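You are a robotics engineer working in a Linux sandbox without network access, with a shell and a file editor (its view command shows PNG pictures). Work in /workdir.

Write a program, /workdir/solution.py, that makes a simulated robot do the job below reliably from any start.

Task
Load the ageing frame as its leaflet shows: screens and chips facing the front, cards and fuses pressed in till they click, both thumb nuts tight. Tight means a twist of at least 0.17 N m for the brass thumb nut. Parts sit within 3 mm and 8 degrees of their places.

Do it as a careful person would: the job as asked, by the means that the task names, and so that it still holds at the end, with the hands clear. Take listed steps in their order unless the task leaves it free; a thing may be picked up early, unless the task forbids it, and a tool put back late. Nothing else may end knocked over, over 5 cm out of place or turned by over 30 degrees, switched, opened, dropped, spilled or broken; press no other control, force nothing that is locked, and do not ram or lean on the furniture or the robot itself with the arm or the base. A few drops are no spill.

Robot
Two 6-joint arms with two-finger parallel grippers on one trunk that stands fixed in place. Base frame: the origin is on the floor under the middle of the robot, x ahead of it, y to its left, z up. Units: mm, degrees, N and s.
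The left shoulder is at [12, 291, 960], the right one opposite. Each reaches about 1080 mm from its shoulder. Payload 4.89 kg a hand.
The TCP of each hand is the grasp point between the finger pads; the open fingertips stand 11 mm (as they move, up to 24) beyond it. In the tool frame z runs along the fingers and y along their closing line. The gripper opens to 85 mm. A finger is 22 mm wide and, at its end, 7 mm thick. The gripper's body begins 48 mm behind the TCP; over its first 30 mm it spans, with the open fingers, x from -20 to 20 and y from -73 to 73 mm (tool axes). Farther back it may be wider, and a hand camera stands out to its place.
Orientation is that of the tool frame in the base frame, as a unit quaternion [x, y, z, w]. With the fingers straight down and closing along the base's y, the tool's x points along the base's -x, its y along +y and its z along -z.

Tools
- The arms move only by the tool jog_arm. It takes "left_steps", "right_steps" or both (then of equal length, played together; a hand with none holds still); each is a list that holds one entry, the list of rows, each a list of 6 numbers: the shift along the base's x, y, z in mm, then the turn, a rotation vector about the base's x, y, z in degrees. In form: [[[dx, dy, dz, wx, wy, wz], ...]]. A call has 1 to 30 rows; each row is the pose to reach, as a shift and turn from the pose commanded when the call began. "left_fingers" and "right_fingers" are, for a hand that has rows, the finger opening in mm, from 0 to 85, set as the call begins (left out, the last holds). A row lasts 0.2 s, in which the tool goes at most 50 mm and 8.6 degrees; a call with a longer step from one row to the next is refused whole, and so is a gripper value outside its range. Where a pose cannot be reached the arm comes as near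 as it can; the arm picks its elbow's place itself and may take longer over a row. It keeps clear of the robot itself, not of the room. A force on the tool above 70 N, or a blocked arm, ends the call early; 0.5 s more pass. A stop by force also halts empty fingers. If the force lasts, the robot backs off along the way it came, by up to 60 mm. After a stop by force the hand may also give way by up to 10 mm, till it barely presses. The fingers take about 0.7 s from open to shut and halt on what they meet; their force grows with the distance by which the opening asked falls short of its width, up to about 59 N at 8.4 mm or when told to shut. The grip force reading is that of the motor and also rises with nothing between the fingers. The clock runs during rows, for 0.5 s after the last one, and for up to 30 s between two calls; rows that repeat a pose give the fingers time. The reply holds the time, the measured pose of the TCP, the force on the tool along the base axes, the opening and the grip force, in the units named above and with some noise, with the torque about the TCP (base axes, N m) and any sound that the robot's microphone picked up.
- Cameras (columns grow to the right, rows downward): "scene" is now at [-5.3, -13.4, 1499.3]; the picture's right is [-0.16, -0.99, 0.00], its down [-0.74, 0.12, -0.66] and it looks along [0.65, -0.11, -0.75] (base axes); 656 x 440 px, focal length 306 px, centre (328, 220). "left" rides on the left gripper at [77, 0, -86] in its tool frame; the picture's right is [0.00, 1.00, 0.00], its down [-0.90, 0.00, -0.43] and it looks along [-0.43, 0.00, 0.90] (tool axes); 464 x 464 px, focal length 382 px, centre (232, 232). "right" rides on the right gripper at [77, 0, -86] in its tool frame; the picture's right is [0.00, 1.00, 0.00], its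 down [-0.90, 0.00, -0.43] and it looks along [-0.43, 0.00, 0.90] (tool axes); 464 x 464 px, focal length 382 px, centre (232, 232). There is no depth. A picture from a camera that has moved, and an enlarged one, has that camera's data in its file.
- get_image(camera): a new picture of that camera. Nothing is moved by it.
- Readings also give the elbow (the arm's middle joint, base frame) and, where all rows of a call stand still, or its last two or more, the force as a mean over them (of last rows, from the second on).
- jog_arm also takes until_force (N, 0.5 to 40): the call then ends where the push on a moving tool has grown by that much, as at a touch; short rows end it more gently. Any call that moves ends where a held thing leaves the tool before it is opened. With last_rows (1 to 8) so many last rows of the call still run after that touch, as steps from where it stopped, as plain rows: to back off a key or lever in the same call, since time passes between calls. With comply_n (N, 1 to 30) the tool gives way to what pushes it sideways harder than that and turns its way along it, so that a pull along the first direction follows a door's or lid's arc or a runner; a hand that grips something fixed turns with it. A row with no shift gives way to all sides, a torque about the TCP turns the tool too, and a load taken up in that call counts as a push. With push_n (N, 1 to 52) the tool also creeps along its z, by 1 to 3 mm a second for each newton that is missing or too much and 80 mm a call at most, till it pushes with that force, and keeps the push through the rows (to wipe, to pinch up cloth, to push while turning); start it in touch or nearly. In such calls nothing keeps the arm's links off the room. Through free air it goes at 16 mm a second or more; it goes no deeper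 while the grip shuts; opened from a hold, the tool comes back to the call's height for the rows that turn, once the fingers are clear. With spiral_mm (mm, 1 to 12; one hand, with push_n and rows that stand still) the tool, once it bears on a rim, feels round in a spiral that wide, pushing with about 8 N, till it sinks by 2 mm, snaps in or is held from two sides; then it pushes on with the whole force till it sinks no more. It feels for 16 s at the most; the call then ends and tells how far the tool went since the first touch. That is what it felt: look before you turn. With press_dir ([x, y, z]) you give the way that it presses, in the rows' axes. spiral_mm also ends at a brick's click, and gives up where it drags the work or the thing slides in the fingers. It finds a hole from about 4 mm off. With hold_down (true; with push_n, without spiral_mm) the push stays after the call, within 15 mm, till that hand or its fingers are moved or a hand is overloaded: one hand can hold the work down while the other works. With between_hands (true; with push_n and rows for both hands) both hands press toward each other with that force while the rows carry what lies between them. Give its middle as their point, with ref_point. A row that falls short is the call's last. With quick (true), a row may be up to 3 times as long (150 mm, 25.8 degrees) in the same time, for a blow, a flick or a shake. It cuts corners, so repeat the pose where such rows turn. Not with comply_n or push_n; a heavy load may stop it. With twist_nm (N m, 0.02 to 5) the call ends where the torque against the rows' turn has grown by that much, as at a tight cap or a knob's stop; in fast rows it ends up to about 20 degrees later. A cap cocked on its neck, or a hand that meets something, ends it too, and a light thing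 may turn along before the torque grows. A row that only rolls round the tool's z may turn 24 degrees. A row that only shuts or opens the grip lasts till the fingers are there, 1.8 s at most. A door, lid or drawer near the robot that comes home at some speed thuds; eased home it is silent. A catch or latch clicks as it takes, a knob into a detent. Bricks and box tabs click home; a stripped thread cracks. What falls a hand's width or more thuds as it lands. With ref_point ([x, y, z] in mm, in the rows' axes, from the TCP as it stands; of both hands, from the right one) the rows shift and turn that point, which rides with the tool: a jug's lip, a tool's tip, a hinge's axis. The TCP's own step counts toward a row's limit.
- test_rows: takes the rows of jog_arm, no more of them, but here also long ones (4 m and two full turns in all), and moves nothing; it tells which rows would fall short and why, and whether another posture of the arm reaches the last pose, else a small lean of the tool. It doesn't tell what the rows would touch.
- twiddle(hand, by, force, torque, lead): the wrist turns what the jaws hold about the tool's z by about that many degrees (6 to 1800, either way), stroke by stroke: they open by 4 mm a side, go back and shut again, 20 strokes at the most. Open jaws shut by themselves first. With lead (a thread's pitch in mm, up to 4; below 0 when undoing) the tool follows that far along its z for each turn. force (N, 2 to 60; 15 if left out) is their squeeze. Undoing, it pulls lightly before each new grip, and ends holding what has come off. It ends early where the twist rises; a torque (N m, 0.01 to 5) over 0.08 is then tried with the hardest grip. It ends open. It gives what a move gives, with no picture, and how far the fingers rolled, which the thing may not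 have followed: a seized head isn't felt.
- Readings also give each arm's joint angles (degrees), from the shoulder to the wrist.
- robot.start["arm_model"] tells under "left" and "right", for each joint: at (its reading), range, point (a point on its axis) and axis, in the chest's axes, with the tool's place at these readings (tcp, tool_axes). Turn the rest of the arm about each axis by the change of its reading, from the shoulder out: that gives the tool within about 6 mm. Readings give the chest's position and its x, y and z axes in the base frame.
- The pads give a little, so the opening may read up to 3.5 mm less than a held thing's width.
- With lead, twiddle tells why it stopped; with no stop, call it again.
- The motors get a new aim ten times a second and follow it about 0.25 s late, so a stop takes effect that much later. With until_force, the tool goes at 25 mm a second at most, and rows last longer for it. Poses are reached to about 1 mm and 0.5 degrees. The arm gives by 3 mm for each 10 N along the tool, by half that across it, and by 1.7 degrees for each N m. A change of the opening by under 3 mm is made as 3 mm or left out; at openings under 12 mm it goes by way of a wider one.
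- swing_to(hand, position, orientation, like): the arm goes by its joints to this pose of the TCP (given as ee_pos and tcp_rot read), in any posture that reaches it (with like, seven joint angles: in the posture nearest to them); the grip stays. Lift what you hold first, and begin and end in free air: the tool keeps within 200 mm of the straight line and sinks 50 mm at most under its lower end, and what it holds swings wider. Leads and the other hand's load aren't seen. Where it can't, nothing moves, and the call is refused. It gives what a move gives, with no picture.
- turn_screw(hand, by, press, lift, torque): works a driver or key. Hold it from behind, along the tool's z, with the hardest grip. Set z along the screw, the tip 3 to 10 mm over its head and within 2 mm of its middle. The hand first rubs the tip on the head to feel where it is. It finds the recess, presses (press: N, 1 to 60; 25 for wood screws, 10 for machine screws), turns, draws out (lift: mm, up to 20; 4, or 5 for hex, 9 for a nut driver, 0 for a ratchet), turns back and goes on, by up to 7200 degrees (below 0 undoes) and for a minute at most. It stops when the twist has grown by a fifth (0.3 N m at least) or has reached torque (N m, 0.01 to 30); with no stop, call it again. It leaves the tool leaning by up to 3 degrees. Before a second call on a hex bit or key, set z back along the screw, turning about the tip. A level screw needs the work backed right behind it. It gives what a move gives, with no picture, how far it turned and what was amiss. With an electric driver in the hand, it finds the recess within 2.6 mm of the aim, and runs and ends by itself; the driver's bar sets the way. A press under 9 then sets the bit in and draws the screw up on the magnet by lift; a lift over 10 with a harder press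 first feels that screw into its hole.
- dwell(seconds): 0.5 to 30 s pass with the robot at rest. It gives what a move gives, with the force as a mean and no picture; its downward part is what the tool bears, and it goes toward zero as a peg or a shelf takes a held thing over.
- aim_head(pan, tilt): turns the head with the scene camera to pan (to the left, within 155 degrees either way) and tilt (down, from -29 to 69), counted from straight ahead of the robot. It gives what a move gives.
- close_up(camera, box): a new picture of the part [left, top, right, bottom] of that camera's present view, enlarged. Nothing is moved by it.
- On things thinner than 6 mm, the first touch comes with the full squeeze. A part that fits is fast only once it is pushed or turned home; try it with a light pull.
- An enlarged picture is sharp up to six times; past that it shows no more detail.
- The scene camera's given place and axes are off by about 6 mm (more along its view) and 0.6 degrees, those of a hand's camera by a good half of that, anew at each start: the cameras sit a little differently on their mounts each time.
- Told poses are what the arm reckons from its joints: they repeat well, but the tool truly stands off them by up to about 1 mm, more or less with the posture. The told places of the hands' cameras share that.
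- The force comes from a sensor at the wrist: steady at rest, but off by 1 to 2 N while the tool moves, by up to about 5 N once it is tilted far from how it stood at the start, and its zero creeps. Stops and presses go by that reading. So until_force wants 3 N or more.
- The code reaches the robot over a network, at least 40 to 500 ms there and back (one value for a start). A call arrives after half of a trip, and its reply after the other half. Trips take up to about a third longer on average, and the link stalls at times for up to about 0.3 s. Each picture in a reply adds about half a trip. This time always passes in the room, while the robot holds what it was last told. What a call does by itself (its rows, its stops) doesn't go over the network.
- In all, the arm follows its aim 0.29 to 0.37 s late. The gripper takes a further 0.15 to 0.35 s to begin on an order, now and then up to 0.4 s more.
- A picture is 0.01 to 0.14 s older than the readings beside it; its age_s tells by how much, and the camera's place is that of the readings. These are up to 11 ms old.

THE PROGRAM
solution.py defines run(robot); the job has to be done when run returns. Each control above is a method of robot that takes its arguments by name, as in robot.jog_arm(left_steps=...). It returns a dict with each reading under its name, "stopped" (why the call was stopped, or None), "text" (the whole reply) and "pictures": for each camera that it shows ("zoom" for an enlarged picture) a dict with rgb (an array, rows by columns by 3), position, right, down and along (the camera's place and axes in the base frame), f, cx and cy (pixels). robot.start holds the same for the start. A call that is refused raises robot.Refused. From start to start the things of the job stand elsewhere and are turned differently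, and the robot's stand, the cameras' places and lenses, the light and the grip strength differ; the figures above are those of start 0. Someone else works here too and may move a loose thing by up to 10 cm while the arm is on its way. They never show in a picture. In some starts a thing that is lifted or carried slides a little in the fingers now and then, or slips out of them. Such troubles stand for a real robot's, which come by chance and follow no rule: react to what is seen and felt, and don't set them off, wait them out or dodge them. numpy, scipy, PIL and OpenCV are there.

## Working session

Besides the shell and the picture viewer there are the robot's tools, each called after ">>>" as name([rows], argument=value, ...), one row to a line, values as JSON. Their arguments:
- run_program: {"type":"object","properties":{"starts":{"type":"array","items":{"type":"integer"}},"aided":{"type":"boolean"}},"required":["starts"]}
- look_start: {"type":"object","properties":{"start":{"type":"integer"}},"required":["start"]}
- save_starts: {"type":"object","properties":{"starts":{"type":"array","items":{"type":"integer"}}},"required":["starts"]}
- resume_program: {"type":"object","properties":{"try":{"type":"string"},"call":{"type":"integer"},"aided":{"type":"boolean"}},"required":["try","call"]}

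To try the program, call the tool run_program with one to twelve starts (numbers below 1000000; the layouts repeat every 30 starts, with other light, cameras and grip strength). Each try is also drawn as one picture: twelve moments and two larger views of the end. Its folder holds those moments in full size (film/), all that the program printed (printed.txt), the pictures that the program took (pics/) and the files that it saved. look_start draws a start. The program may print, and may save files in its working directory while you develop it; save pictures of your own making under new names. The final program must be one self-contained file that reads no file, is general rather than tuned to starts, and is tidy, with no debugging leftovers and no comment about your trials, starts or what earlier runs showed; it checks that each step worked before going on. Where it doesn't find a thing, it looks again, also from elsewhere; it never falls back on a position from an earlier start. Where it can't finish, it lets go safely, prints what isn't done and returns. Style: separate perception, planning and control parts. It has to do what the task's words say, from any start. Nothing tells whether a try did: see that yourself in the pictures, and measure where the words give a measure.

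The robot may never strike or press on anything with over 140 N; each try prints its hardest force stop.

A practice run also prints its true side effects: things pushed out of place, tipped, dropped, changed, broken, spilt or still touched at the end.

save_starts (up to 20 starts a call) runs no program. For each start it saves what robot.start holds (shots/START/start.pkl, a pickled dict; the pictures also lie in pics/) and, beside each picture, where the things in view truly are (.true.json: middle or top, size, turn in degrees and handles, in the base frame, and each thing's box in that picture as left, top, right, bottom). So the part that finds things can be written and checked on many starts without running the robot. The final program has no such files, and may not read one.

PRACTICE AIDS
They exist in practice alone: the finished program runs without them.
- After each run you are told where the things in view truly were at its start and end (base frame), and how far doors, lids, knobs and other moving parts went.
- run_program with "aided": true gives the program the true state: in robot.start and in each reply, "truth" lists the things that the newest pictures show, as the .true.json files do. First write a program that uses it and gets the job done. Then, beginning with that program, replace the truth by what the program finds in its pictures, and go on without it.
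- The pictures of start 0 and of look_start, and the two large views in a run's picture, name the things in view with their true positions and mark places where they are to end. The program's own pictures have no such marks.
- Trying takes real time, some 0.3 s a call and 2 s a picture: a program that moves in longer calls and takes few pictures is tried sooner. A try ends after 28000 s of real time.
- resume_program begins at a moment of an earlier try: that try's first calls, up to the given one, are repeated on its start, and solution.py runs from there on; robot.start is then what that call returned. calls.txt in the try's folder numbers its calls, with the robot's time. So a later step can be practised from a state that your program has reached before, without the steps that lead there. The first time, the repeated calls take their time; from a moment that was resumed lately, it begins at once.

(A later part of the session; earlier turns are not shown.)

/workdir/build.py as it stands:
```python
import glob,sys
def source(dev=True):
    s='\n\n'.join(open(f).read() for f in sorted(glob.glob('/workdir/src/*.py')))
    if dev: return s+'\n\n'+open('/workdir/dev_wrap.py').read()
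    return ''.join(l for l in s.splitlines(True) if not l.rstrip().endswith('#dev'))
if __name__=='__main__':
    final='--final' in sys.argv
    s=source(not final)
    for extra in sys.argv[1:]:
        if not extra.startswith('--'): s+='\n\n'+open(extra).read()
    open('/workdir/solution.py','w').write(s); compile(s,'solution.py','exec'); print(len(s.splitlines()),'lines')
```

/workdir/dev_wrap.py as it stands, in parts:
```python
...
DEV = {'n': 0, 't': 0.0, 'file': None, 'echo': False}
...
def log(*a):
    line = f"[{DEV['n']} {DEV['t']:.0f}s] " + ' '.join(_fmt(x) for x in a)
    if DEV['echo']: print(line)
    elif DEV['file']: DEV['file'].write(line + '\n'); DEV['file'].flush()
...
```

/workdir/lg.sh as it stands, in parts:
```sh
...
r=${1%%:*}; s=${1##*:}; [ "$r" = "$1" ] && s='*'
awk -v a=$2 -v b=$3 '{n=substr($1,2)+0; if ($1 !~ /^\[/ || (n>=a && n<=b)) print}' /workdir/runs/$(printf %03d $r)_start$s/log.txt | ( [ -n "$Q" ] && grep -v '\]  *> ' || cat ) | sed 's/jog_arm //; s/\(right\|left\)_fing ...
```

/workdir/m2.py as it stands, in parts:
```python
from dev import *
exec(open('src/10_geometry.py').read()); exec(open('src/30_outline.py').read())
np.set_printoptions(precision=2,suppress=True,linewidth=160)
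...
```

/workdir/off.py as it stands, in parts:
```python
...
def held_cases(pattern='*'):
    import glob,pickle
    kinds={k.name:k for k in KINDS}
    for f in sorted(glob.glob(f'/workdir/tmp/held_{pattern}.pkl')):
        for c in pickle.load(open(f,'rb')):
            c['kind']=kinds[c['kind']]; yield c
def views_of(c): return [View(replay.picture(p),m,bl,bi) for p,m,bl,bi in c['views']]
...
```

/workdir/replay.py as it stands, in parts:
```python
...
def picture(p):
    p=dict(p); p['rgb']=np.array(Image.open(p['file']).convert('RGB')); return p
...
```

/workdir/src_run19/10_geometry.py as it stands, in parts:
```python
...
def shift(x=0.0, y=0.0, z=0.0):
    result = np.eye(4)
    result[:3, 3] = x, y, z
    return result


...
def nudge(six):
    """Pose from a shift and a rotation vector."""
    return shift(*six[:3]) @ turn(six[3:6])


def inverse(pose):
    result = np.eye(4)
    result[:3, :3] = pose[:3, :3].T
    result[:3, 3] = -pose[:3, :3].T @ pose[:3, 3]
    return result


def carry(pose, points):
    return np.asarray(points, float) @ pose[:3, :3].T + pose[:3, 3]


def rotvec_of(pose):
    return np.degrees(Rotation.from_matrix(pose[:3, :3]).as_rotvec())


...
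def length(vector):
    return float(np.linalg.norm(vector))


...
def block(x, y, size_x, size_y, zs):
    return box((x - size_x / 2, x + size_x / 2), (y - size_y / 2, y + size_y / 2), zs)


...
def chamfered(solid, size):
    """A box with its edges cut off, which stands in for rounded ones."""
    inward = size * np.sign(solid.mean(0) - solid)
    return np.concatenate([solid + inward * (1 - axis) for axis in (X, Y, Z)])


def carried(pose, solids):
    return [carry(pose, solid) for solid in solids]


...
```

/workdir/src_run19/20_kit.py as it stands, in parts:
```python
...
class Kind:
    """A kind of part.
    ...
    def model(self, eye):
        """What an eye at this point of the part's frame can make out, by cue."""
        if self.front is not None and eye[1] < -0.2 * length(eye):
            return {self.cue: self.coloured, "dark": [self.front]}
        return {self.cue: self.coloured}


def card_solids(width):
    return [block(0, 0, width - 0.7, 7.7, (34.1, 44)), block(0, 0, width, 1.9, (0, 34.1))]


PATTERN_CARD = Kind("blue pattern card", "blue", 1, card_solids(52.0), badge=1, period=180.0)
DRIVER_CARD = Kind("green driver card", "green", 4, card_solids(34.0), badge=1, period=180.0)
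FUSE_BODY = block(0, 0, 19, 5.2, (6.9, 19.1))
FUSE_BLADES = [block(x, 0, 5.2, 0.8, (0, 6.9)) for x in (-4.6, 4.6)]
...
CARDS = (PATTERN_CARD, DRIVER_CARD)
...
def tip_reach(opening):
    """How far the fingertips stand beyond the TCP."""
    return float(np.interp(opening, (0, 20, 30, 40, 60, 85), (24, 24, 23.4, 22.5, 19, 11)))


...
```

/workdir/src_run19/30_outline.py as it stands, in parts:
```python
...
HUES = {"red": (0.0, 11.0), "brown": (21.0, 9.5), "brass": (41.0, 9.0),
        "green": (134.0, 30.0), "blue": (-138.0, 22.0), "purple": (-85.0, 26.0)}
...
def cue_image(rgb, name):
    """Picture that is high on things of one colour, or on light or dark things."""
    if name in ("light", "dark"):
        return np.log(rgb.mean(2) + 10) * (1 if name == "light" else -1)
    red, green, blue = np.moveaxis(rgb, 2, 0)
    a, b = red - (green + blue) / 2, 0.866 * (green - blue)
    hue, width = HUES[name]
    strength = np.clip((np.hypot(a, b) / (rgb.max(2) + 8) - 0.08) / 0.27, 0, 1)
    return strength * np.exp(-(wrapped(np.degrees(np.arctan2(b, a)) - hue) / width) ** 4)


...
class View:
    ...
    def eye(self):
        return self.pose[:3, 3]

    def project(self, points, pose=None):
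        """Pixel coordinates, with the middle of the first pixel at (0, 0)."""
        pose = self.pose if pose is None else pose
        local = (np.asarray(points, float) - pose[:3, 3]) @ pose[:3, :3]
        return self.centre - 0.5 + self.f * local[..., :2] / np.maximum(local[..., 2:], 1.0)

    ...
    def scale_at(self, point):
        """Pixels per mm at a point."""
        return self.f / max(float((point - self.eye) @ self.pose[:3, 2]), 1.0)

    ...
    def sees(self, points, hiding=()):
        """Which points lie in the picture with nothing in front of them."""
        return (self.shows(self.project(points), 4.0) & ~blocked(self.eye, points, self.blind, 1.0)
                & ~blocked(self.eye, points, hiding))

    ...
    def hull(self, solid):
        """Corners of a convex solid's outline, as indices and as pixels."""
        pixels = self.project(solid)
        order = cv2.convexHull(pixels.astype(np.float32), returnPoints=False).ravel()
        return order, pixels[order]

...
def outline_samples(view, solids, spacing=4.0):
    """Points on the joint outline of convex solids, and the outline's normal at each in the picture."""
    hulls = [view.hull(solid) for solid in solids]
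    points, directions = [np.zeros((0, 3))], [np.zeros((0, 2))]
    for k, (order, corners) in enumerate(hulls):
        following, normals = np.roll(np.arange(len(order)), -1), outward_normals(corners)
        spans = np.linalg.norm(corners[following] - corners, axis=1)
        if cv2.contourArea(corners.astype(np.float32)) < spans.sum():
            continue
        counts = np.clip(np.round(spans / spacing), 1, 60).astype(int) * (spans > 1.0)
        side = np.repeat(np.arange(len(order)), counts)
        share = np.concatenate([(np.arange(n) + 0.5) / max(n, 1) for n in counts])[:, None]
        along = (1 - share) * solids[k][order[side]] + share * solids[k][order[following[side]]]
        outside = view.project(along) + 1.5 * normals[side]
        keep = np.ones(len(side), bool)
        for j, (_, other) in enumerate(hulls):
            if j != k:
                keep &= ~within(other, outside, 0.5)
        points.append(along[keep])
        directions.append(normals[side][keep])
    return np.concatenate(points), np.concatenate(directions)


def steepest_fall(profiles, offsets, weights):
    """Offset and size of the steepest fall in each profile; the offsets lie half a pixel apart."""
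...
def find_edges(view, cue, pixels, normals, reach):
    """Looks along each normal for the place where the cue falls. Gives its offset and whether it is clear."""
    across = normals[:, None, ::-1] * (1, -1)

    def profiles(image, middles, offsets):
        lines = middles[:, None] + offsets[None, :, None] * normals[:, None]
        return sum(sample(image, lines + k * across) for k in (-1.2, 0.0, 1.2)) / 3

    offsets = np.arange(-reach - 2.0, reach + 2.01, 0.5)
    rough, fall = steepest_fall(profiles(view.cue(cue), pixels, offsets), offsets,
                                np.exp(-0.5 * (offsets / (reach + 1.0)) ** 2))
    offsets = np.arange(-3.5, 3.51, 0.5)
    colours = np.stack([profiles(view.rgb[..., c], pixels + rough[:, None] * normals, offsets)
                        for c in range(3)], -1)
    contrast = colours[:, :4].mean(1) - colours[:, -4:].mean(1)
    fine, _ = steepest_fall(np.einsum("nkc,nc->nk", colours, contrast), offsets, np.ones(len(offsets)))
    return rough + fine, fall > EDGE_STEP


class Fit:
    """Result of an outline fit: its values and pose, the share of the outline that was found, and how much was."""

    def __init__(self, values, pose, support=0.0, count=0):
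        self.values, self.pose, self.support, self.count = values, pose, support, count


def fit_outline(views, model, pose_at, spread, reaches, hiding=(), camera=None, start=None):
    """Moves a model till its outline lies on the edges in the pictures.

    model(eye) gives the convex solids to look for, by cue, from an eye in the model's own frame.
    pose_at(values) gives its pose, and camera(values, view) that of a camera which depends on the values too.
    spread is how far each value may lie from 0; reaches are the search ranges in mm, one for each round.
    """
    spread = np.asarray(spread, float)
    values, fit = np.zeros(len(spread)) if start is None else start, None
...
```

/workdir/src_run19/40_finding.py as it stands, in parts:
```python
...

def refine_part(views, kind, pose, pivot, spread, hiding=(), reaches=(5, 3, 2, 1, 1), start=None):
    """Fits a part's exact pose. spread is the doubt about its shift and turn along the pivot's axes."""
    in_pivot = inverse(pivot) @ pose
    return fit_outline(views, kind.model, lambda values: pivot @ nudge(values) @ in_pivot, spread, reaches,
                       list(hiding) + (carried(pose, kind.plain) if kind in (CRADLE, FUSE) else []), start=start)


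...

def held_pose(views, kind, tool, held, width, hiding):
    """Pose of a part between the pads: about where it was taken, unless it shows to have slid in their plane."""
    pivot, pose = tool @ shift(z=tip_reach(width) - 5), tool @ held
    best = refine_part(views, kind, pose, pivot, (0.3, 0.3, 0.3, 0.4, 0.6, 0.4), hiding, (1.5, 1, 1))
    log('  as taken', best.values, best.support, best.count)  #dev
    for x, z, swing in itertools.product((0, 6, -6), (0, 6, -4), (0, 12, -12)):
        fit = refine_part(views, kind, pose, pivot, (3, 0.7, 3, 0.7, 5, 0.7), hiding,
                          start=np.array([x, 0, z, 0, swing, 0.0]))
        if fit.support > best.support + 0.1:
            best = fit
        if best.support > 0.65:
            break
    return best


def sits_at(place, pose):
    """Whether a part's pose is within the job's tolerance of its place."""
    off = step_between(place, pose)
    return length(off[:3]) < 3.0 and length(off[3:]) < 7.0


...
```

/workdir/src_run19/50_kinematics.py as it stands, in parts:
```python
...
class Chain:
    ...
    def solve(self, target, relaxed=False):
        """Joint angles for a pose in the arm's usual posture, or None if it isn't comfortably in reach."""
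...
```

View /workdir/tmp/a.png

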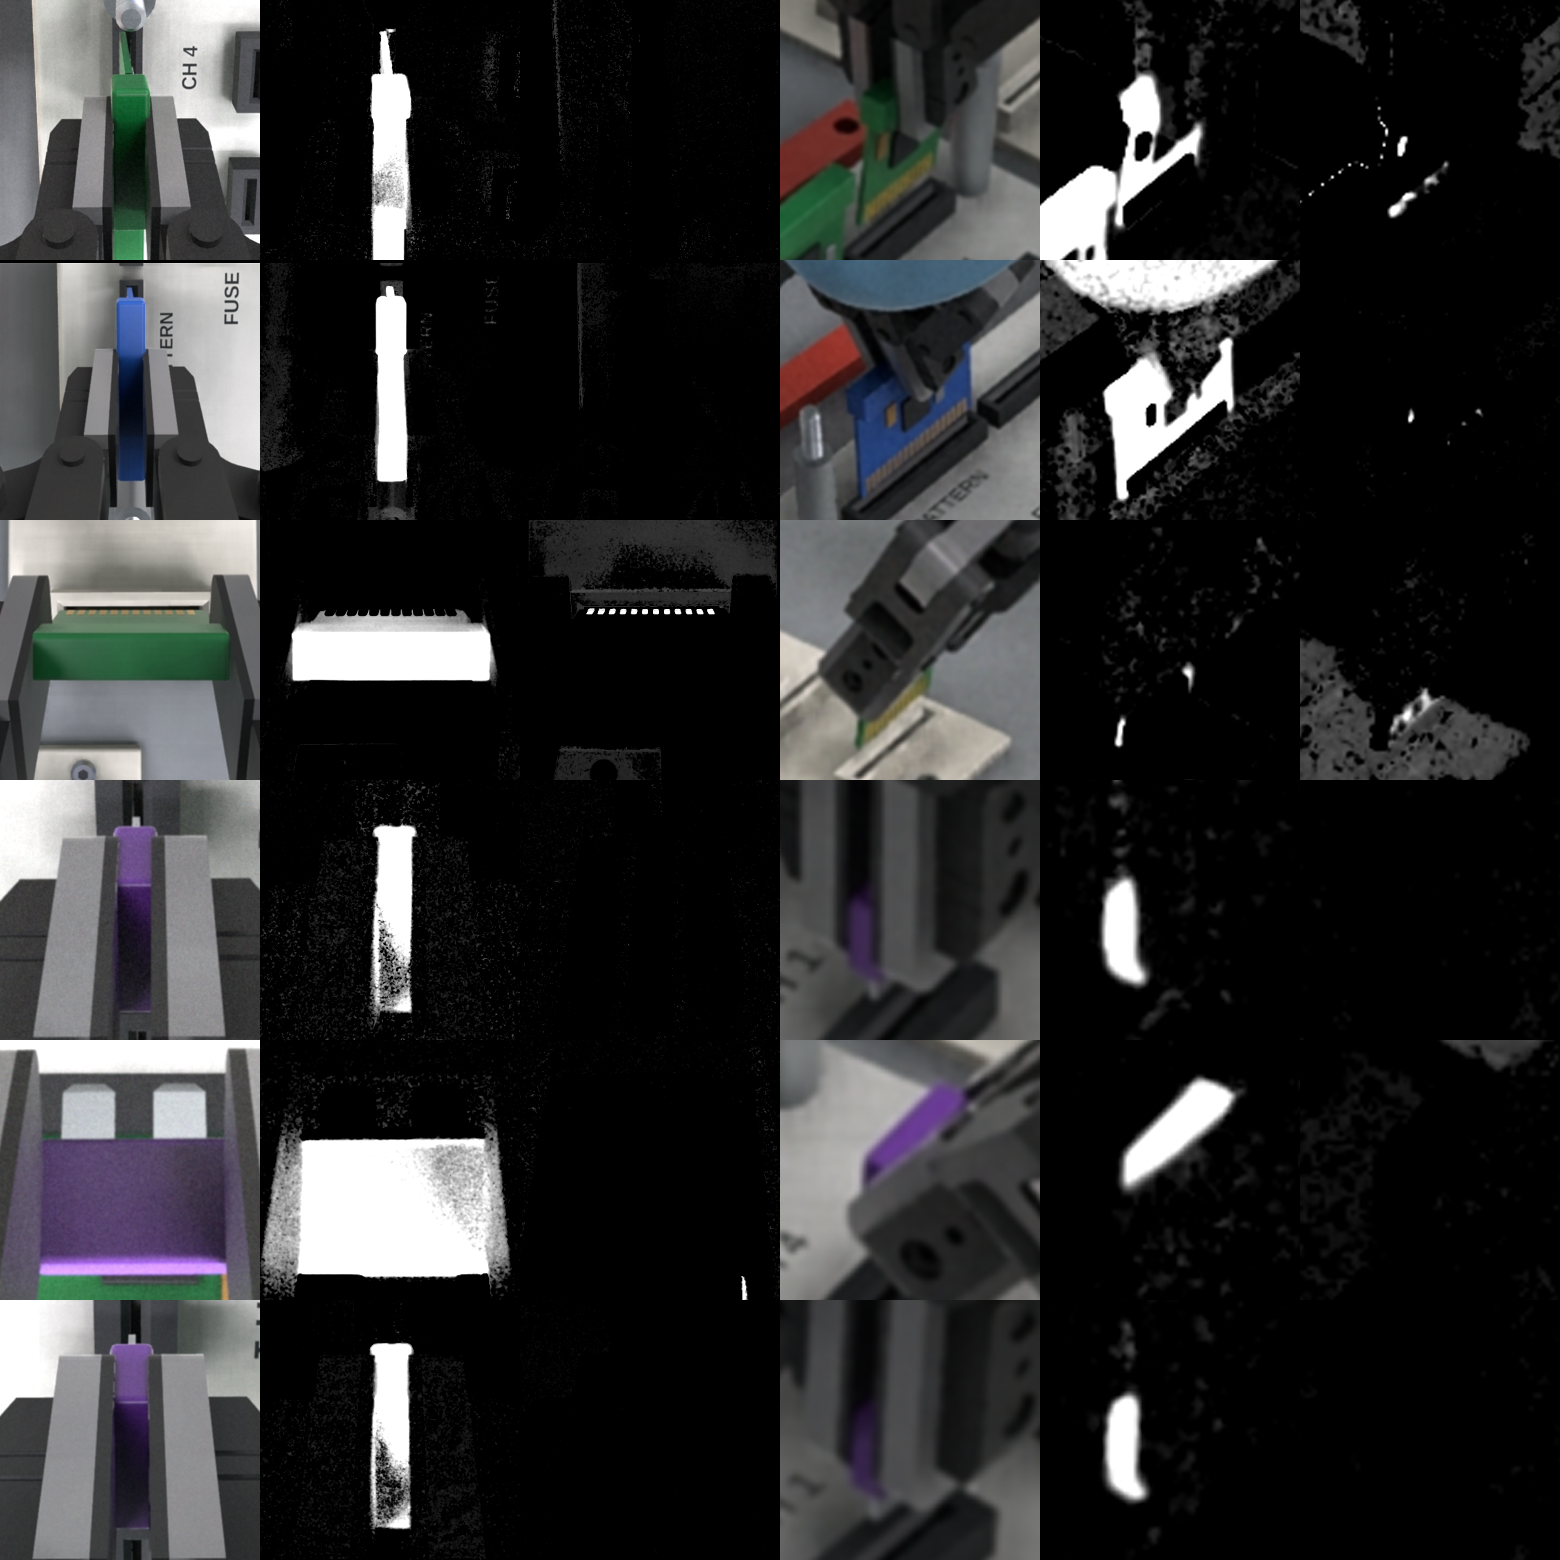

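```bash
cd /workdir && python3 - <<'E'
import re
p='src/30_outline.py'; s=open(p).read()
s=s.replace('''strength = np.clip((np.hypot(a, b) / (rgb.max(2) + 8) - 0.08) / 0.27, 0, 1)''','''strength = np.clip((np.hypot(a, b) / (rgb.max(2) + 12) - 0.06) / 0.28, 0, 1)''')
s=s.replace('''    """Points on the joint outline of convex solids, and the outline's normal at each in the picture."""
    hulls = [view.hull(solid) for solid in solids]
    points, directions = [np.zeros((0, 3))], [np.zeros((0, 2))]''','''    """Points on the joint outline of convex solids, the outline's normal at each in the picture, and its edge's number."""
    hulls = [view.hull(solid) for solid in solids]
    points, directions, edges = [np.zeros((0, 3))], [np.zeros((0, 2))], [np.zeros(0, int)]''')
s=s.replace('''        directions.append(normals[side][keep])
    return np.concatenate(points), np.concatenate(directions)''','''        directions.append(normals[side][keep])
        edges.append(100 * k + side[keep])
    return np.concatenate(points), np.concatenate(directions), np.concatenate(edges)''')
s=s.replace('''    rough, fall = steepest_fall(profiles(view.cue(cue), pixels, offsets), offsets,
                                np.exp(-0.5 * (offsets / (reach + 1.0)) ** 2))''','''    levels = profiles(view.cue(cue), pixels, offsets)
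    rough, fall = steepest_fall(np.minimum(2 * levels, 1) if cue in HUES else levels, offsets,
                                np.exp(-0.5 * (offsets / (reach + 1.0)) ** 2))''')
a=s.index('def fit_outline'); 
s=s[:a]+'''def fit_outline(views, model, pose_at, spread, reaches, hiding=(), camera=None, start=None, per_edge=60):
    """Moves a model till its outline lies on the edges in the pictures.

    model(eye) gives the convex solids to look for, by cue, from an eye in the model's own frame.
    pose_at(values) gives its pose, and camera(values, view) that of a camera which depends on the values too.
    spread is how far each value may lie from 0; reaches are the search ranges in mm, one for each round.
    However long an edge is, it counts for no more than per_edge points.
    """
    spread = np.asarray(spread, float)
    values, fit = np.zeros(len(spread)) if start is None else start, None
    for reach in reaches:
        pose, marks, shares, sought = pose_at(values), [], [np.zeros(0)], 0
        for view in views:
            if camera:
                view.pose = camera(values, view)
            for cue, solids in model(carry(inverse(pose), view.eye)).items():
                points, normals, edges = outline_samples(view, carried(pose, solids))
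                seen = view.sees(points, hiding)
                if not seen.any():
                    continue
                points, normals, edges = points[seen], normals[seen], edges[seen]
                share = np.minimum(per_edge / np.bincount(edges)[edges], 1.0)
                pixels, scale = view.project(points), view.scale_at(points.mean(0))
                offsets, clear = find_edges(view, cue, pixels, normals, max(reach * scale, 2.0))
                targets = np.sum(pixels * normals, 1) + offsets
                marks.append((view, carry(inverse(pose), points[clear]), normals[clear], targets[clear], scale))
                shares.append(share[clear])
                sought += share.sum()
        shares = np.concatenate(shares)
        if len(shares) < 10:
            return Fit(values, pose, 0.0, sought)

        def misses(trial):
            moved = pose_at(trial)
            return np.concatenate([
                (np.sum(view.project(carry(moved, own), camera(trial, view) if camera else None) * normals, 1)
                 - targets) / scale for view, own, normals, targets, scale in marks])

        tolerance = max(0.25 * reach, 0.2)
        miss = misses(values)
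        slopes = np.column_stack([(misses(values + 0.01 * unit) - miss) / 0.01 for unit in np.eye(len(values))])
        for _ in range(4):
            weights = shares / (1 + (miss / tolerance) ** 2) / (4 * tolerance) ** 2
            values = values - np.linalg.solve(slopes.T @ (slopes * weights[:, None]) + np.diag(spread ** -2.0),
                                              slopes.T @ (weights * miss) + values / spread ** 2)
            miss = misses(values)
        fit = Fit(values, pose_at(values), float(shares @ (np.abs(miss) < 0.7)) / sought, sought)
        fit.merit = float(shares @ np.exp(-0.5 * (miss / 0.45) ** 2)) - 0.35 * sought
    if camera:
        for view in views:
            view.pose = camera(values, view)
    return fit
'''
s=s.replace('''    """Result of an outline fit: its values and pose, the share of the outline that was found, and how much was."""

    def __init__(self, values, pose, support=0.0, count=0):
        self.values, self.pose, self.support, self.count = values, pose, support, count
''','''    """Result of an outline fit: its values and pose, the share of the outline that was found, and how much was sought.

    merit weighs what was found against what wasn't, to choose between fits.
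    """

    def __init__(self, values, pose, support=0.0, count=0):
        self.values, self.pose, self.support, self.count = values, pose, support, count
        self.merit = -0.35 * count
''')
open(p,'w').write(s)
p='src/40_finding.py'; s=open(p).read()
s=s.replace('''reaches=(5, 3, 2, 1, 1), start=None):''','''reaches=(5, 3, 2, 1, 1), **options):''').replace('''else []), start=start)''','''else []), **options)''')
open(p,'w').write(s)
E
cat > tmp/t13.py <<'E'
exec(open('/workdir/off.py').read())
# fit card dimensions on in-hand pictures with the pose as taken
C=[c for c in held_cases() if c['kind'] in CARDS and (c['run'],c['n']) not in (('19:21',104),('19:21',199),('19:21',206))]
VS=[views_of(c) for c in C]
def solids(w,ch,t,z0,z1,dw,pt,ct,leg):
    return [chamfered(block(0,0,w+dw,t,(z0,z1)),ch),block(0,0,w,pt,(ct,34.5))]+[block(s*(w-leg)/2,0,leg,pt,(0,ct+1)) for s in (-1,1)]
def merit(par):
    tot=0
    for c,V in zip(C,VS):
        w=52. if c['kind'] is PATTERN_CARD else 34.
        k=Kind('x',c['kind'].cue,1,solids(w,*par),badge=1)
        pivot,pose=c['tool']@shift(z=tip_reach(c['width'])-5),c['tool']@c['held']
        tot+=refine_part(V,k,pose,pivot,(.3,.4,.3,1.5,.4,.5),c['hiding'],(1.5,1),per_edge=5).merit
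    return tot/len(C)
par=np.array([.5,8,34,44,0,1.8,7,2.]); steps=np.array([.3,.25,.4,.4,.4,.25,.7,.6]); best=merit(par); print(best)
for it in range(3):
    for k in range(8):
        for sg in (1,-1):
            while True:
                q=par.copy(); q[k]+=sg*steps[k]
                if q[0]<0.05: break
                m=merit(q)
                if m>best: best,par=m,q
                else: break
    print(par,best); steps*=.6
E
time python3 tmp/t13.py
```

```text
35.01908311467699
[ 0.8   7.75 33.6  44.    0.    1.8   7.    5.  ] 39.17977270393897
[ 0.8   7.9  33.84 44.    0.    1.8   7.    5.  ] 39.4001534897705
[ 0.8   7.81 33.7  44.    0.    1.8   7.    5.  ] 39.51311688897682
real	1m7.465s
user	1m7.265s
sys	0m0.224s
```

```bash
cd /workdir && python3 - <<'E'
p='src/20_kit.py'; s=open(p).read()
old=s[s.index('def card_solids'):s.index('FUSE_BODY =')]
new='''def card_kind(name, cue, count, width):
    """A card has a thick head; its board shows its colour above the contacts and to either side of them."""
    head = block(0, 0, width, 7.8, (33.8, 44))
    board = [block(0, 0, width, 1.8, (7, 34.5))] + [block(side * (width / 2 - 1), 0, 2, 1.8, (0, 8)) for side in (-1, 1)]
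    return Kind(name, cue, count, [chamfered(head, 0.7)] + board, badge=1, period=180.0,
                bulk=[head, block(0, 0, width, 1.8, (0, 34))])


PATTERN_CARD = card_kind("blue pattern card", "blue", 1, 52.0)
DRIVER_CARD = card_kind("green driver card", "green", 4, 34.0)
'''
s=s.replace(old,new); open(p,'w').write(s)
p='src/40_finding.py'; s=open(p).read()
old=s[s.index('def held_pose'):s.index('def sits_at')]
new='''def held_pose(views, kind, tool, held, width, hiding):
    """Pose of a part between the pads: about where it was taken, unless it shows to have slid in their plane."""
    pivot, pose = tool @ shift(z=tip_reach(width) - 5), tool @ held
    taken = refine_part(views, kind, pose, pivot, (0.3, 0.3, 0.3, 1.0, 0.6, 0.4), hiding, (1.5, 1, 1), per_edge=5)
    log('  as taken', taken.values, taken.support, taken.count, taken.merit)  #dev
    spread = np.array([2.5, 0.3, 3, 1.0, 5, 0.4])
    fits = [refine_part(views, kind, pose, pivot, spread, hiding, (3, 2, 1, 1), per_edge=5,
                        start=np.array([x, 0, z, 0, swing, 0.0]))
            for x, z, swing in itertools.product((0, 4, -4), (0, 4, 8, -3), (0, 8, -8))]
    slid = max(fits, key=lambda fit: fit.merit - np.sum((fit.values / spread) ** 2))
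    log('  slid', slid.values, slid.support, slid.count, slid.merit)  #dev
    return slid if slid.merit - np.sum((slid.values / spread) ** 2) > taken.merit + 4 else taken


'''
s=s.replace(old,new); open(p,'w').write(s)
E
cat > tmp/t14.py <<'E'
exec(open('/workdir/off.py').read())
import time
DEV['echo']=False
names=sys.argv[1].split(','); every=int(sys.argv[2]) if len(sys.argv)>2 else 1
rng=np.random.default_rng(0)
for name in names:
  C=[c for c in held_cases() if name in c['kind'].name][::every]
  rows=[]
  for c in C:
    V=views_of(c); k=c['kind']; true=c['tool']@c['held']; out=[]
    for slide in (None,1):
        held=c['held']
        if slide:
            pv=shift(z=tip_reach(c['width'])-5); d=np.array([rng.normal(0,1.2),0,rng.uniform(1.5,5),0,rng.normal(0,4),0])
            held=pv@inverse(nudge(d))@inverse(pv)@held
        t=time.time(); f=held_pose(V,k,c['tool'],held,c['width'],c['hiding']); t=time.time()-t
        e=inverse(true)@f.pose; out.append(np.r_[e[:3,3],rotvec_of(e)])
    bad=lambda e:length(e[:2])>1 or abs(e[2])>1.5 or length(e[3:])>3
    if bad(out[0]) or bad(out[1]): print(c['run'],c['n'],k.name[:8],c['width'],'none',out[0].round(1),'| slide',d[[0,2,4]].round(1),out[1].round(1),round(f.support,2),round(f.count))
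    rows.append(out)
  rows=np.abs(np.array(rows)); print(name,len(C),'median',np.median(rows,0).round(2).tolist(),f'{t:.1f}s')
E
(python3 tmp/t14.py card > tmp/o1.txt 2>&1 &) ; python3 tmp/t14.py fuse,nut,bar > tmp/o2.txt 2>&1; sleep 5; cat tmp/o1.txt tmp/o2.txt | sed 's/  */ /g'
```

```text
18:0 155 fuse 5 none [-0. -0. -0. -0. -0. -0.] | slide [0.1 4.3 1.4] [-1. -0. 1.9 -0. -1.4 0. ] 1.0 11
18:0 165 fuse 5 none [ 0. -0. 0. -0. -0. 0.] | slide [ 1.6 4.1 -2.8] [-1.2 0. 1.3 0. 2.7 -0. ] 1.0 11
18:0 173 fuse 5 none [-0. 0. -0. 0. 0. -0.] | slide [-1.5 4.4 0.2] [-2.4 0. 3.8 0. -0.1 -0. ] 0.77 32
18:0 204 fuse 19 none [ 0. -0.1 -0.1 0. -0. 0. ] | slide [-2.8 1.6 -5. ] [-0. 3.6 -2.2 4.6 -0. 0. ] 0.84 11
18:0 224 fuse 19 none [-0. 0. 1.1 -0.6 0. -0. ] | slide [-0.9 4.5 -1.3] [-0. 3.5 2. 1.7 0. -0. ] 1.0 10
18:0 251 fuse 19 none [ 0. 0. -0.1 0. -0. 0. ] | slide [ 0.5 3. -0.5] [ 0. 1.8 0.3 1.4 -0. 0. ] 1.0 10
18:0 278 fuse 19 none [ 0. 0. 0.1 -0.1 -0. 0. ] | slide [1.6 3.8 1.4] [ 0. 1.1 0.4 -0.3 -0. 0. ] 1.0 10
18:0 296 fuse 19 none [-0. 0.1 0.9 -0.5 0. -0. ] | slide [ 1.1 2.8 -3. ] [-0. 1.7 1.2 3.4 0. -0. ] 1.0 10
18:4 167 fuse 5 none [ 0. -0. 0. -0. -0. 0.] | slide [-1.1 3.9 0.9] [-1.2 0. 2.4 0. -0.8 -0. ] 0.93 14
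18:4 177 fuse 5 none [-0. 0. -0. 0. 0. -0.] | slide [-1.2 2.9 -0.6] [-1.6 0. 1.9 0. 0.8 -0. ] 0.92 12
18:4 200 fuse 5 none [ 0. 0. 0. 0. -0. -0.] | slide [0.6 3.3 1.4] [-0.6 0. 1.6 0. -1.3 -0. ] 1.0 11
18:4 224 fuse 5 none [ 0. 0. 0. 0. -0. -0.] | slide [-0.8 4.6 3.1] [-1.2 0. 2.9 0. -3.1 -0. ] 1.0 11
18:4 232 fuse 5 none [-0. 0. -0. 0. 0. -0.] | slide [1.8 3.5 6.1] [ 0.5 0. 1.2 0. -6. -0. ] 1.0 11
18:4 285 fuse 19 none [-0. 0. -0. -0. 0. -0.] | slide [-0.4 2.3 7.8] [-0. 0.6 0.8 -7.1 0. -0. ] 1.0 10
19:1 192 fuse 5 none [ 0.1 -0. 0.1 -0. -0. 0. ] | slide [-1.4 4.6 2.6] [-1.5 0. 3.6 -0. -2.4 -0. ] 0.79 19
19:1 204 fuse 5 none [ 0.1 -0. 0.1 -0. -0. 0. ] | slide [-1.5 2. 1.7] [-1.1 -0. 2.1 -0. -1.7 0. ] 0.91 11
19:1 231 fuse 5 none [ 0. 0. 0. 0. -0. -0.] | slide [ 0.8 2.3 -2.6] [-1.1 0. 0.9 0. 2.5 -0. ] 1.0 11
19:10 182 fuse 5 none [-0.1 0. -0. 0. 0. -0. ] | slide [-0.5 2.2 7. ] [ 0.5 0. 1. 0. -7. -0. ] 1.0 11
19:10 207 fuse 5 none [-0. -0. 0. -0. -0. 0.] | slide [-0.6 2.5 -1. ] [-1.3 0. 1.5 0. 1.1 -0. ] 1.0 11
19:10 235 fuse 19 none [ 0. -0. -0. 0. -0. 0.] | slide [1.9 4.8 2.5] [ 0. 1.3 -0.7 -0.6 -0. 0. ] 1.0 10
19:10 252 fuse 19 none [ 0. -0.1 1.1 -0.6 -0. 0. ] | slide [-2.6 3.7 2.7] [-0. 3.7 1.9 -2.8 0. -0. ] 0.86 10
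19:10 279 fuse 19 none [ 0. -0. 0.1 -0. -0. -0. ] | slide [1.2 4.8 7.3] [ 0. 7.6 -2.2 7.3 -0. -0. ] 0.0 10
19:10 300 fuse 19 none [ 0. -0. 0.1 -0. -0. 0. ] | slide [-1.6 4.8 3.7] [ 0. 3.4 1.4 -3.1 -0. 0. ] 1.0 10
19:13 180 fuse 5 none [ 0. 0. 0. 0. -0. -0.] | slide [-0.8 3. -4.4] [-2.4 0. 2.1 0. 4.8 -0. ] 1.0 11
19:13 205 fuse 5 none [ 0.1 0. 0.1 0. -0. -0. ] | slide [-1.5 4.8 2.3] [-1.4 -0. 3.2 -0. -2.3 -0. ] 0.78 31
19:13 236 fuse 19 none [-0. 0. 0.1 -0. 0. -0. ] | slide [1.6 4.7 6.8] [-0. 1.3 0. -5.7 0. -0. ] 1.0 10
19:13 254 fuse 19 none [-0. -0. 0. -0. 0. -0.] | slide [-0.3 4.5 -1.7] [-0. 3.4 0.9 2.6 0. -0. ] 1.0 10
fuse 31 median [[0.01, 0.0, 0.04, 0.0, 0.01, 0.0], [0.51, 0.01, 1.36, 0.02, 0.76, 0.0]] 1.4s
18:0 369 thumb nu 23 none [ 0.8 0. 0.3 0. -1.4 -0. ] | slide [ 0.2 4.4 -5.4] [-1.1 0.1 2. -0. 3.9 -0. ] 0.65 73
19:13 324 thumb nu 23 none [ 0. -0.2 0. -0.1 -0. 0. ] | slide [0.8 1.7 5.7] [ 0.8 -0.1 -0.2 -0. -4.3 -0. ] 0.8 78
nut 8 median [[0.18, 0.09, 0.18, 0.03, 0.03, 0.0], [0.87, 0.1, 0.97, 0.02, 1.77, 0.0]] 2.3s
18:0 320 clamp ba 16 none [ 1.4 0.1 -0.3 -0. 0.4 0.1] | slide [0.9 2.7 4.7] [ 1.3 0. -0.2 -0.1 0.3 0.2] 1.0 36
bar 8 median [[0.04, 0.02, 0.05, 0.02, 0.09, 0.07], [0.13, 0.05, 0.35, 0.02, 0.26, 0.07]] 1.9s
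```

```bash
cd /workdir && sleep 60; cat tmp/o1.txt | sed 's/  */ /g'; python3 tmp/t14.py cradle,display 2 | sed 's/  */ /g'
```

```text
18:0 83 green dr 8 none [ 1.2 0.2 0.1 -0.1 -0.4 -0.1] | slide [ 1.6 4.1 -2.8] [ 0.8 0.1 0.4 -0.3 -0.1 -0.1] 0.92 87
18:4 50 blue pat 8 none [-0. 0.6 0.1 0.6 0.1 -0.2] | slide [-0.9 4.5 -1.3] [-0.4 0.5 1.5 0.5 0.3 -0.2] 0.96 80
18:4 143 green dr 8 none [ 0.9 -0. -0.6 -0.1 -0.1 -0. ] | slide [-1.1 3.9 0.9] [ 1.4 -0. 1.8 -0.2 -2.4 -0. ] 0.86 81
19:1 144 green dr 8 none [-0. 0.9 0. 1.4 0.1 0.1] | slide [1.6 2.7 1.1] [-1.1 0.6 0.7 1.1 2.1 0.1] 0.69 91
19:13 44 blue pat 8 none [ 1.4 0.1 -0.2 0.3 -1.2 0.1] | slide [-0.5 2.2 7. ] [ 1.5 0.1 0.3 0.4 -1.8 0.1] 0.95 79
19:13 86 green dr 8 none [ 1. -0.1 -0.7 0.1 -0.6 0.1] | slide [1.9 4.8 2.5] [ 1.3 -0.1 -0.4 0.1 -1.2 0.1] 0.94 84
19:13 131 green dr 8 none [-1.3 0.9 0.7 1.2 1.8 0.2] | slide [1.2 4.8 7.3] [-3.5 0.2 2.3 0.3 5.8 0.1] 0.68 88
19:21 104 blue pat 8 none [ 0.4 0.1 -3.2 0.2 -0.3 -0. ] | slide [-1.6 4.8 3.7] [-0.4 0. 4.1 0. 2.2 0. ] 0.64 56
19:21 175 green dr 8 none [ 0.1 -0.1 -0. 0. 0. -0.1] | slide [-1.5 4.8 2.3] [-2.2 -0. 4.8 0.1 2.8 -0. ] 0.93 19
19:21 199 green dr 34.0 none [ 0.1 1.7 -0.2 1.5 -0.1 -0. ] | slide [1.6 4.7 6.8] [-0. 0.8 1.3 -0.1 -0. -0. ] 0.56 38
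19:21 206 green dr 34.0 none [ 0. -0. -0. 0. -0. -0.] | slide [-0.3 4.5 -1.7] [ 0. -0.5 2.7 -0.7 -0. -0. ] 0.62 18
card 31 median [[0.1, 0.24, 0.05, 0.37, 0.07, 0.06], [0.36, 0.29, 0.5, 0.34, 0.37, 0.06]] 1.1s
18:0 418 cradle 20 none [ 0. 0.1 0.1 0.1 0.2 -0.1] | slide [0.1 4.3 1.4] [ 0. 0. 2.6 0.1 -2.3 -0.1] 0.99 59
18:0 463 cradle 20 none [-0.1 0.1 0.1 0.1 0.2 -0.2] | slide [-1.5 4.4 0.2] [-0.4 0. 1.6 0.1 -0.1 -0.1] 1.0 53
18:4 402 cradle 20 none [ 0. -0.1 -0. 0.1 -0.1 0.1] | slide [-0.9 4.5 -1.3] [ 0. -0.1 1.9 0.1 -2.7 0.1] 0.97 57
19:10 398 cradle 20 none [-0.1 -0. -0. 0.1 -0. 0. ] | slide [1.6 3.8 1.4] [-0.3 -0. 1.9 0.1 -2.4 0. ] 0.99 59
19:10 443 cradle 20 none [-0.1 -0. 0. 0.1 0. 0.1] | slide [-1.1 3.9 0.9] [-0.4 -0.1 2.4 0.1 -2.1 0.1] 0.99 58
19:13 372 cradle 20 none [ 0.1 -0. 0. 0.1 0.1 0. ] | slide [-0.8 4.6 3.1] [ 0.7 -0. 4.1 0.1 -4. 0. ] 0.93 60
cradle 15 median [[0.09, 0.08, 0.06, 0.07, 0.15, 0.1], [0.36, 0.07, 0.92, 0.09, 1.2, 0.1]] 1.8s
18:0 486 display 2.3 none [ 0. -0.1 -0. -0.2 -0.1 -0.1] | slide [-0.4 2.3 7.8] [ 2.3 -0.1 1.3 -0.2 -3. -0.1] 0.89 55
18:0 512 display 2.3 none [-0.1 0.1 0.1 -0.4 0.1 -0.2] | slide [2.2 4.4 1.4] [ 2.4 -0.2 2. -0.6 -2.8 -0.2] 0.87 56
18:0 556 display 2.3 none [-0.7 -0. 1.4 -0.5 -0. -0.2] | slide [-1.5 2. 1.7] [-0.6 -0.1 2. -0.5 -1.6 -0.1] 0.84 55
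19:10 491 display 2.3 none [-1.3 -0. 1.1 -0.1 0.1 -0. ] | slide [-0.5 2.2 7. ] [ 0.3 0. 2.1 0. -2. -0. ] 0.85 32
19:10 539 display 2.3 none [-1.3 -0.1 1. -0.3 -0.1 -0. ] | slide [1.9 4.8 2.5] [ 2.3 -0.1 3.1 -0.3 -4.1 -0. ] 0.66 31
19:10 564 display 2.3 none [-1. -0.1 1.2 -0.2 0.3 -0. ] | slide [-2.6 3.7 2.7] [-0.7 -0.1 2.1 -0.1 -0.9 0. ] 0.89 33
19:13 463 display 2.3 none [ 0. -0.1 -0. -0. -0.1 0. ] | slide [1.2 4.8 7.3] [ 4.9 0. 2.9 0.1 -6.1 0. ] 0.72 31
19:13 486 display 2.3 none [ 0. 0. -0. 0.1 0. 0.1] | slide [-1.6 4.8 3.7] [ 1.5 0. 1.1 0.3 -1.9 0.1] 0.8 36
19:13 533 display 2.3 none [ 1.1 -0.1 -0. -0.1 -0.2 0. ] | slide [-0.8 3. -4.4] [-0.2 -0.1 0. 0. 0.8 0.1] 0.91 34
display 13 median [[0.09, 0.07, 0.04, 0.13, 0.08, 0.04], [0.58, 0.07, 1.26, 0.09, 1.62, 0.05]] 2.4s
```

```bash
cd /workdir && for s in 13 10 1 21; do grep -B6 'feel top' runs/019_start$s/log.txt | sed 's/jog_arm //; s/\(right\|left\)_fingers/f/; s/\.00\b//g; s/  */ /g; s/press_dir:(0, 0, -1)//' | cut -c1-190 | tail -4; grep calibrated runs/019_start$s/log.txt | cut -c1-150; done; grep -h -i 'blocked' runs/019_start13/log.txt | head -2 | cut -c1-420
```

```text
[19 43s] > r 9 {until_force:4} [ 687.4 -182.5 799.7] F [ 0.7 -0.1 0.5] M [0.02 0.09 0.01] w 0 g 37.40 
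[20 45s] > r 11 {until_force:4} [ 687.4 -182.4 792.9] F [0.1 0.1 0.9] M [-0.02 0.01 0.02] w 0 g 37.20 stopped in row 10 (right hand): touch
[21 47s] > r 4 {push_n:6, } [ 687.8 -182.3 792.9] F [-1.3 -0.1 5. ] M [-0.08 0.01 0.01] w 0 g 37.30 
[21 47s] feel top True -0.70
[16 30s] calibrated right [ 719.49 -150.68  769.6 ] -45.00 [-0.13 -1.05  1.6  -0.   -1.69 -3.66  2.11  0.02  0.27  0.16] 0.96
[22 49s] calibrated right [ 719.53 -150.66  768.92] -45.00 [ 0.02  0.04  0.02  0.01 -1.76 -3.83  2.67  0.04  0.3   0.17] 0.96
[418 1084s] calibrated left [ 720.12 -150.37  769.09] -45.02 [ 0.21  0.62  0.17 -0.02  2.26 -0.13 -0.32 -0.09 -0.01 -0.57] 0.97
[19 41s] > r 9 {until_force:4} [ 687.5 -181.5 799.1] F [-0.5 -0.1 0.7] M [ 0.01 -0.06 0. ] w 0 g 47.40 
[20 44s] > r 11 {until_force:4} [ 687.8 -181.5 791.9] F [-1.1 -0.1 1.3] M [ 0.02 -0.11 -0.01] w 0 g 47.60 stopped in row 11 (right hand): touch
[21 45s] > r 4 {push_n:6, } [ 687.8 -181.5 791.8] F [-1.9 -0.9 5.1] M [ 0.07 -0.05 -0.01] w 0 g 47.40 
[21 45s] feel top True -0.91
[16 29s] calibrated right [ 719.56 -149.8   768.71] -45.02 [ 0.48 -0.56  0.71 -0.02 -0.83 -2.23  1.55 -0.2  -0.04 -0.09] 0.95
[22 47s] calibrated right [ 719.59 -149.74  767.83] -45.03 [-0.02  0.06  0.03 -0.01 -1.1  -2.39  2.22 -0.17  0.05 -0.04] 0.95
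[19 44s] > r 9 {until_force:4} [ 687.4 -182.2 798. ] F [ 0.1 -0.3 0. ] M [0.06 0. 0. ] w 0 g 43.40 
[20 46s] > r 10 {until_force:4} [ 687.6 -182. 792.2] F [ 0.3 -0.1 0.9] M [0. 0.04 0. ] w 0 g 43 stopped in row 10 (right hand): touch
[21 48s] > r 4 {push_n:6, } [ 687.6 -182. 792.1] F [-1.1 -0.6 5.2] M [0.02 0.02 0.01] w 0 g 43 
[21 48s] feel top True -0.56
[16 31s] calibrated right [ 719.7  -150.6   768.66] -45.07 [-0.34 -0.79  0.66 -0.07  1.63 -1.1   3.81 -0.14 -0.07  0.26] 0.96
[22 50s] calibrated right [ 719.71 -150.56  768.12] -45.08 [-0.03  0.04  0.02 -0.    1.39 -1.2   4.26 -0.12  0.01  0.3 ] 0.96
[19 41s] > r 9 {until_force:4} [ 757.9 -181.4 798.9] F [ 0.5 -0.2 0.6] M [0.03 0.06 0.01] w 0 g 41 
[20 44s] > r 11 {until_force:4} [ 757.8 -181.8 792. ] F [-0.4 -0.2 1. ] M [0.05 0.01 0. ] w 0 g 40.80 stopped in row 11 (right hand): touch
[21 46s] > r 4 {push_n:6, } [ 757.9 -181.8 792. ] F [-2. -0.7 6.8] M [ 0.04 0.03 -0.01] w 0 g 41 
[21 46s] feel top True -0.67
[16 29s] calibrated right [ 789.9  -149.98  768.67] -44.95 [-0.48  0.44  0.67  0.05  0.21 -1.07  3.16 -0.42 -0.12  0.07] 0.95
[22 47s] calibrated right [ 789.89 -149.92  768.02] -44.96 [-0.05  0.04  0.02 -0.01 -0.05 -1.26  3.67 -0.41 -0.03  0.12] 0.95
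[420 1096s]   > jog_arm l 30 {left_fingers:85.00} [ 815.7  191.5 1050.8] F [1. 0. 0.] M [ 0.    0.16 -0.02] w 85.20 g 0.10 the left forearm leant on something, up to 66 N | hardest press of base, trunk or arm so far: 61 N | stops so far: 1 | stopped in row 13 (left hand): the arm was blocked (forearm on something outside); the commanded pose is now the measured one
[421 1098s]   > jog_arm l 22 {left_fingers:85.00} [ 815.4  198.9 1050.9] F [ 0.8  0.3 -0.1] M [-0.05  0.12 -0.02] w 85.20 g 0.00 the left forearm leant on something, up to 30 N | hardest press of base, trunk or arm so far: 61 N | stops so far: 2 | stopped in row 5 (left hand): the arm was blocked (forearm on something outside); the commanded pose is now the measured one
```

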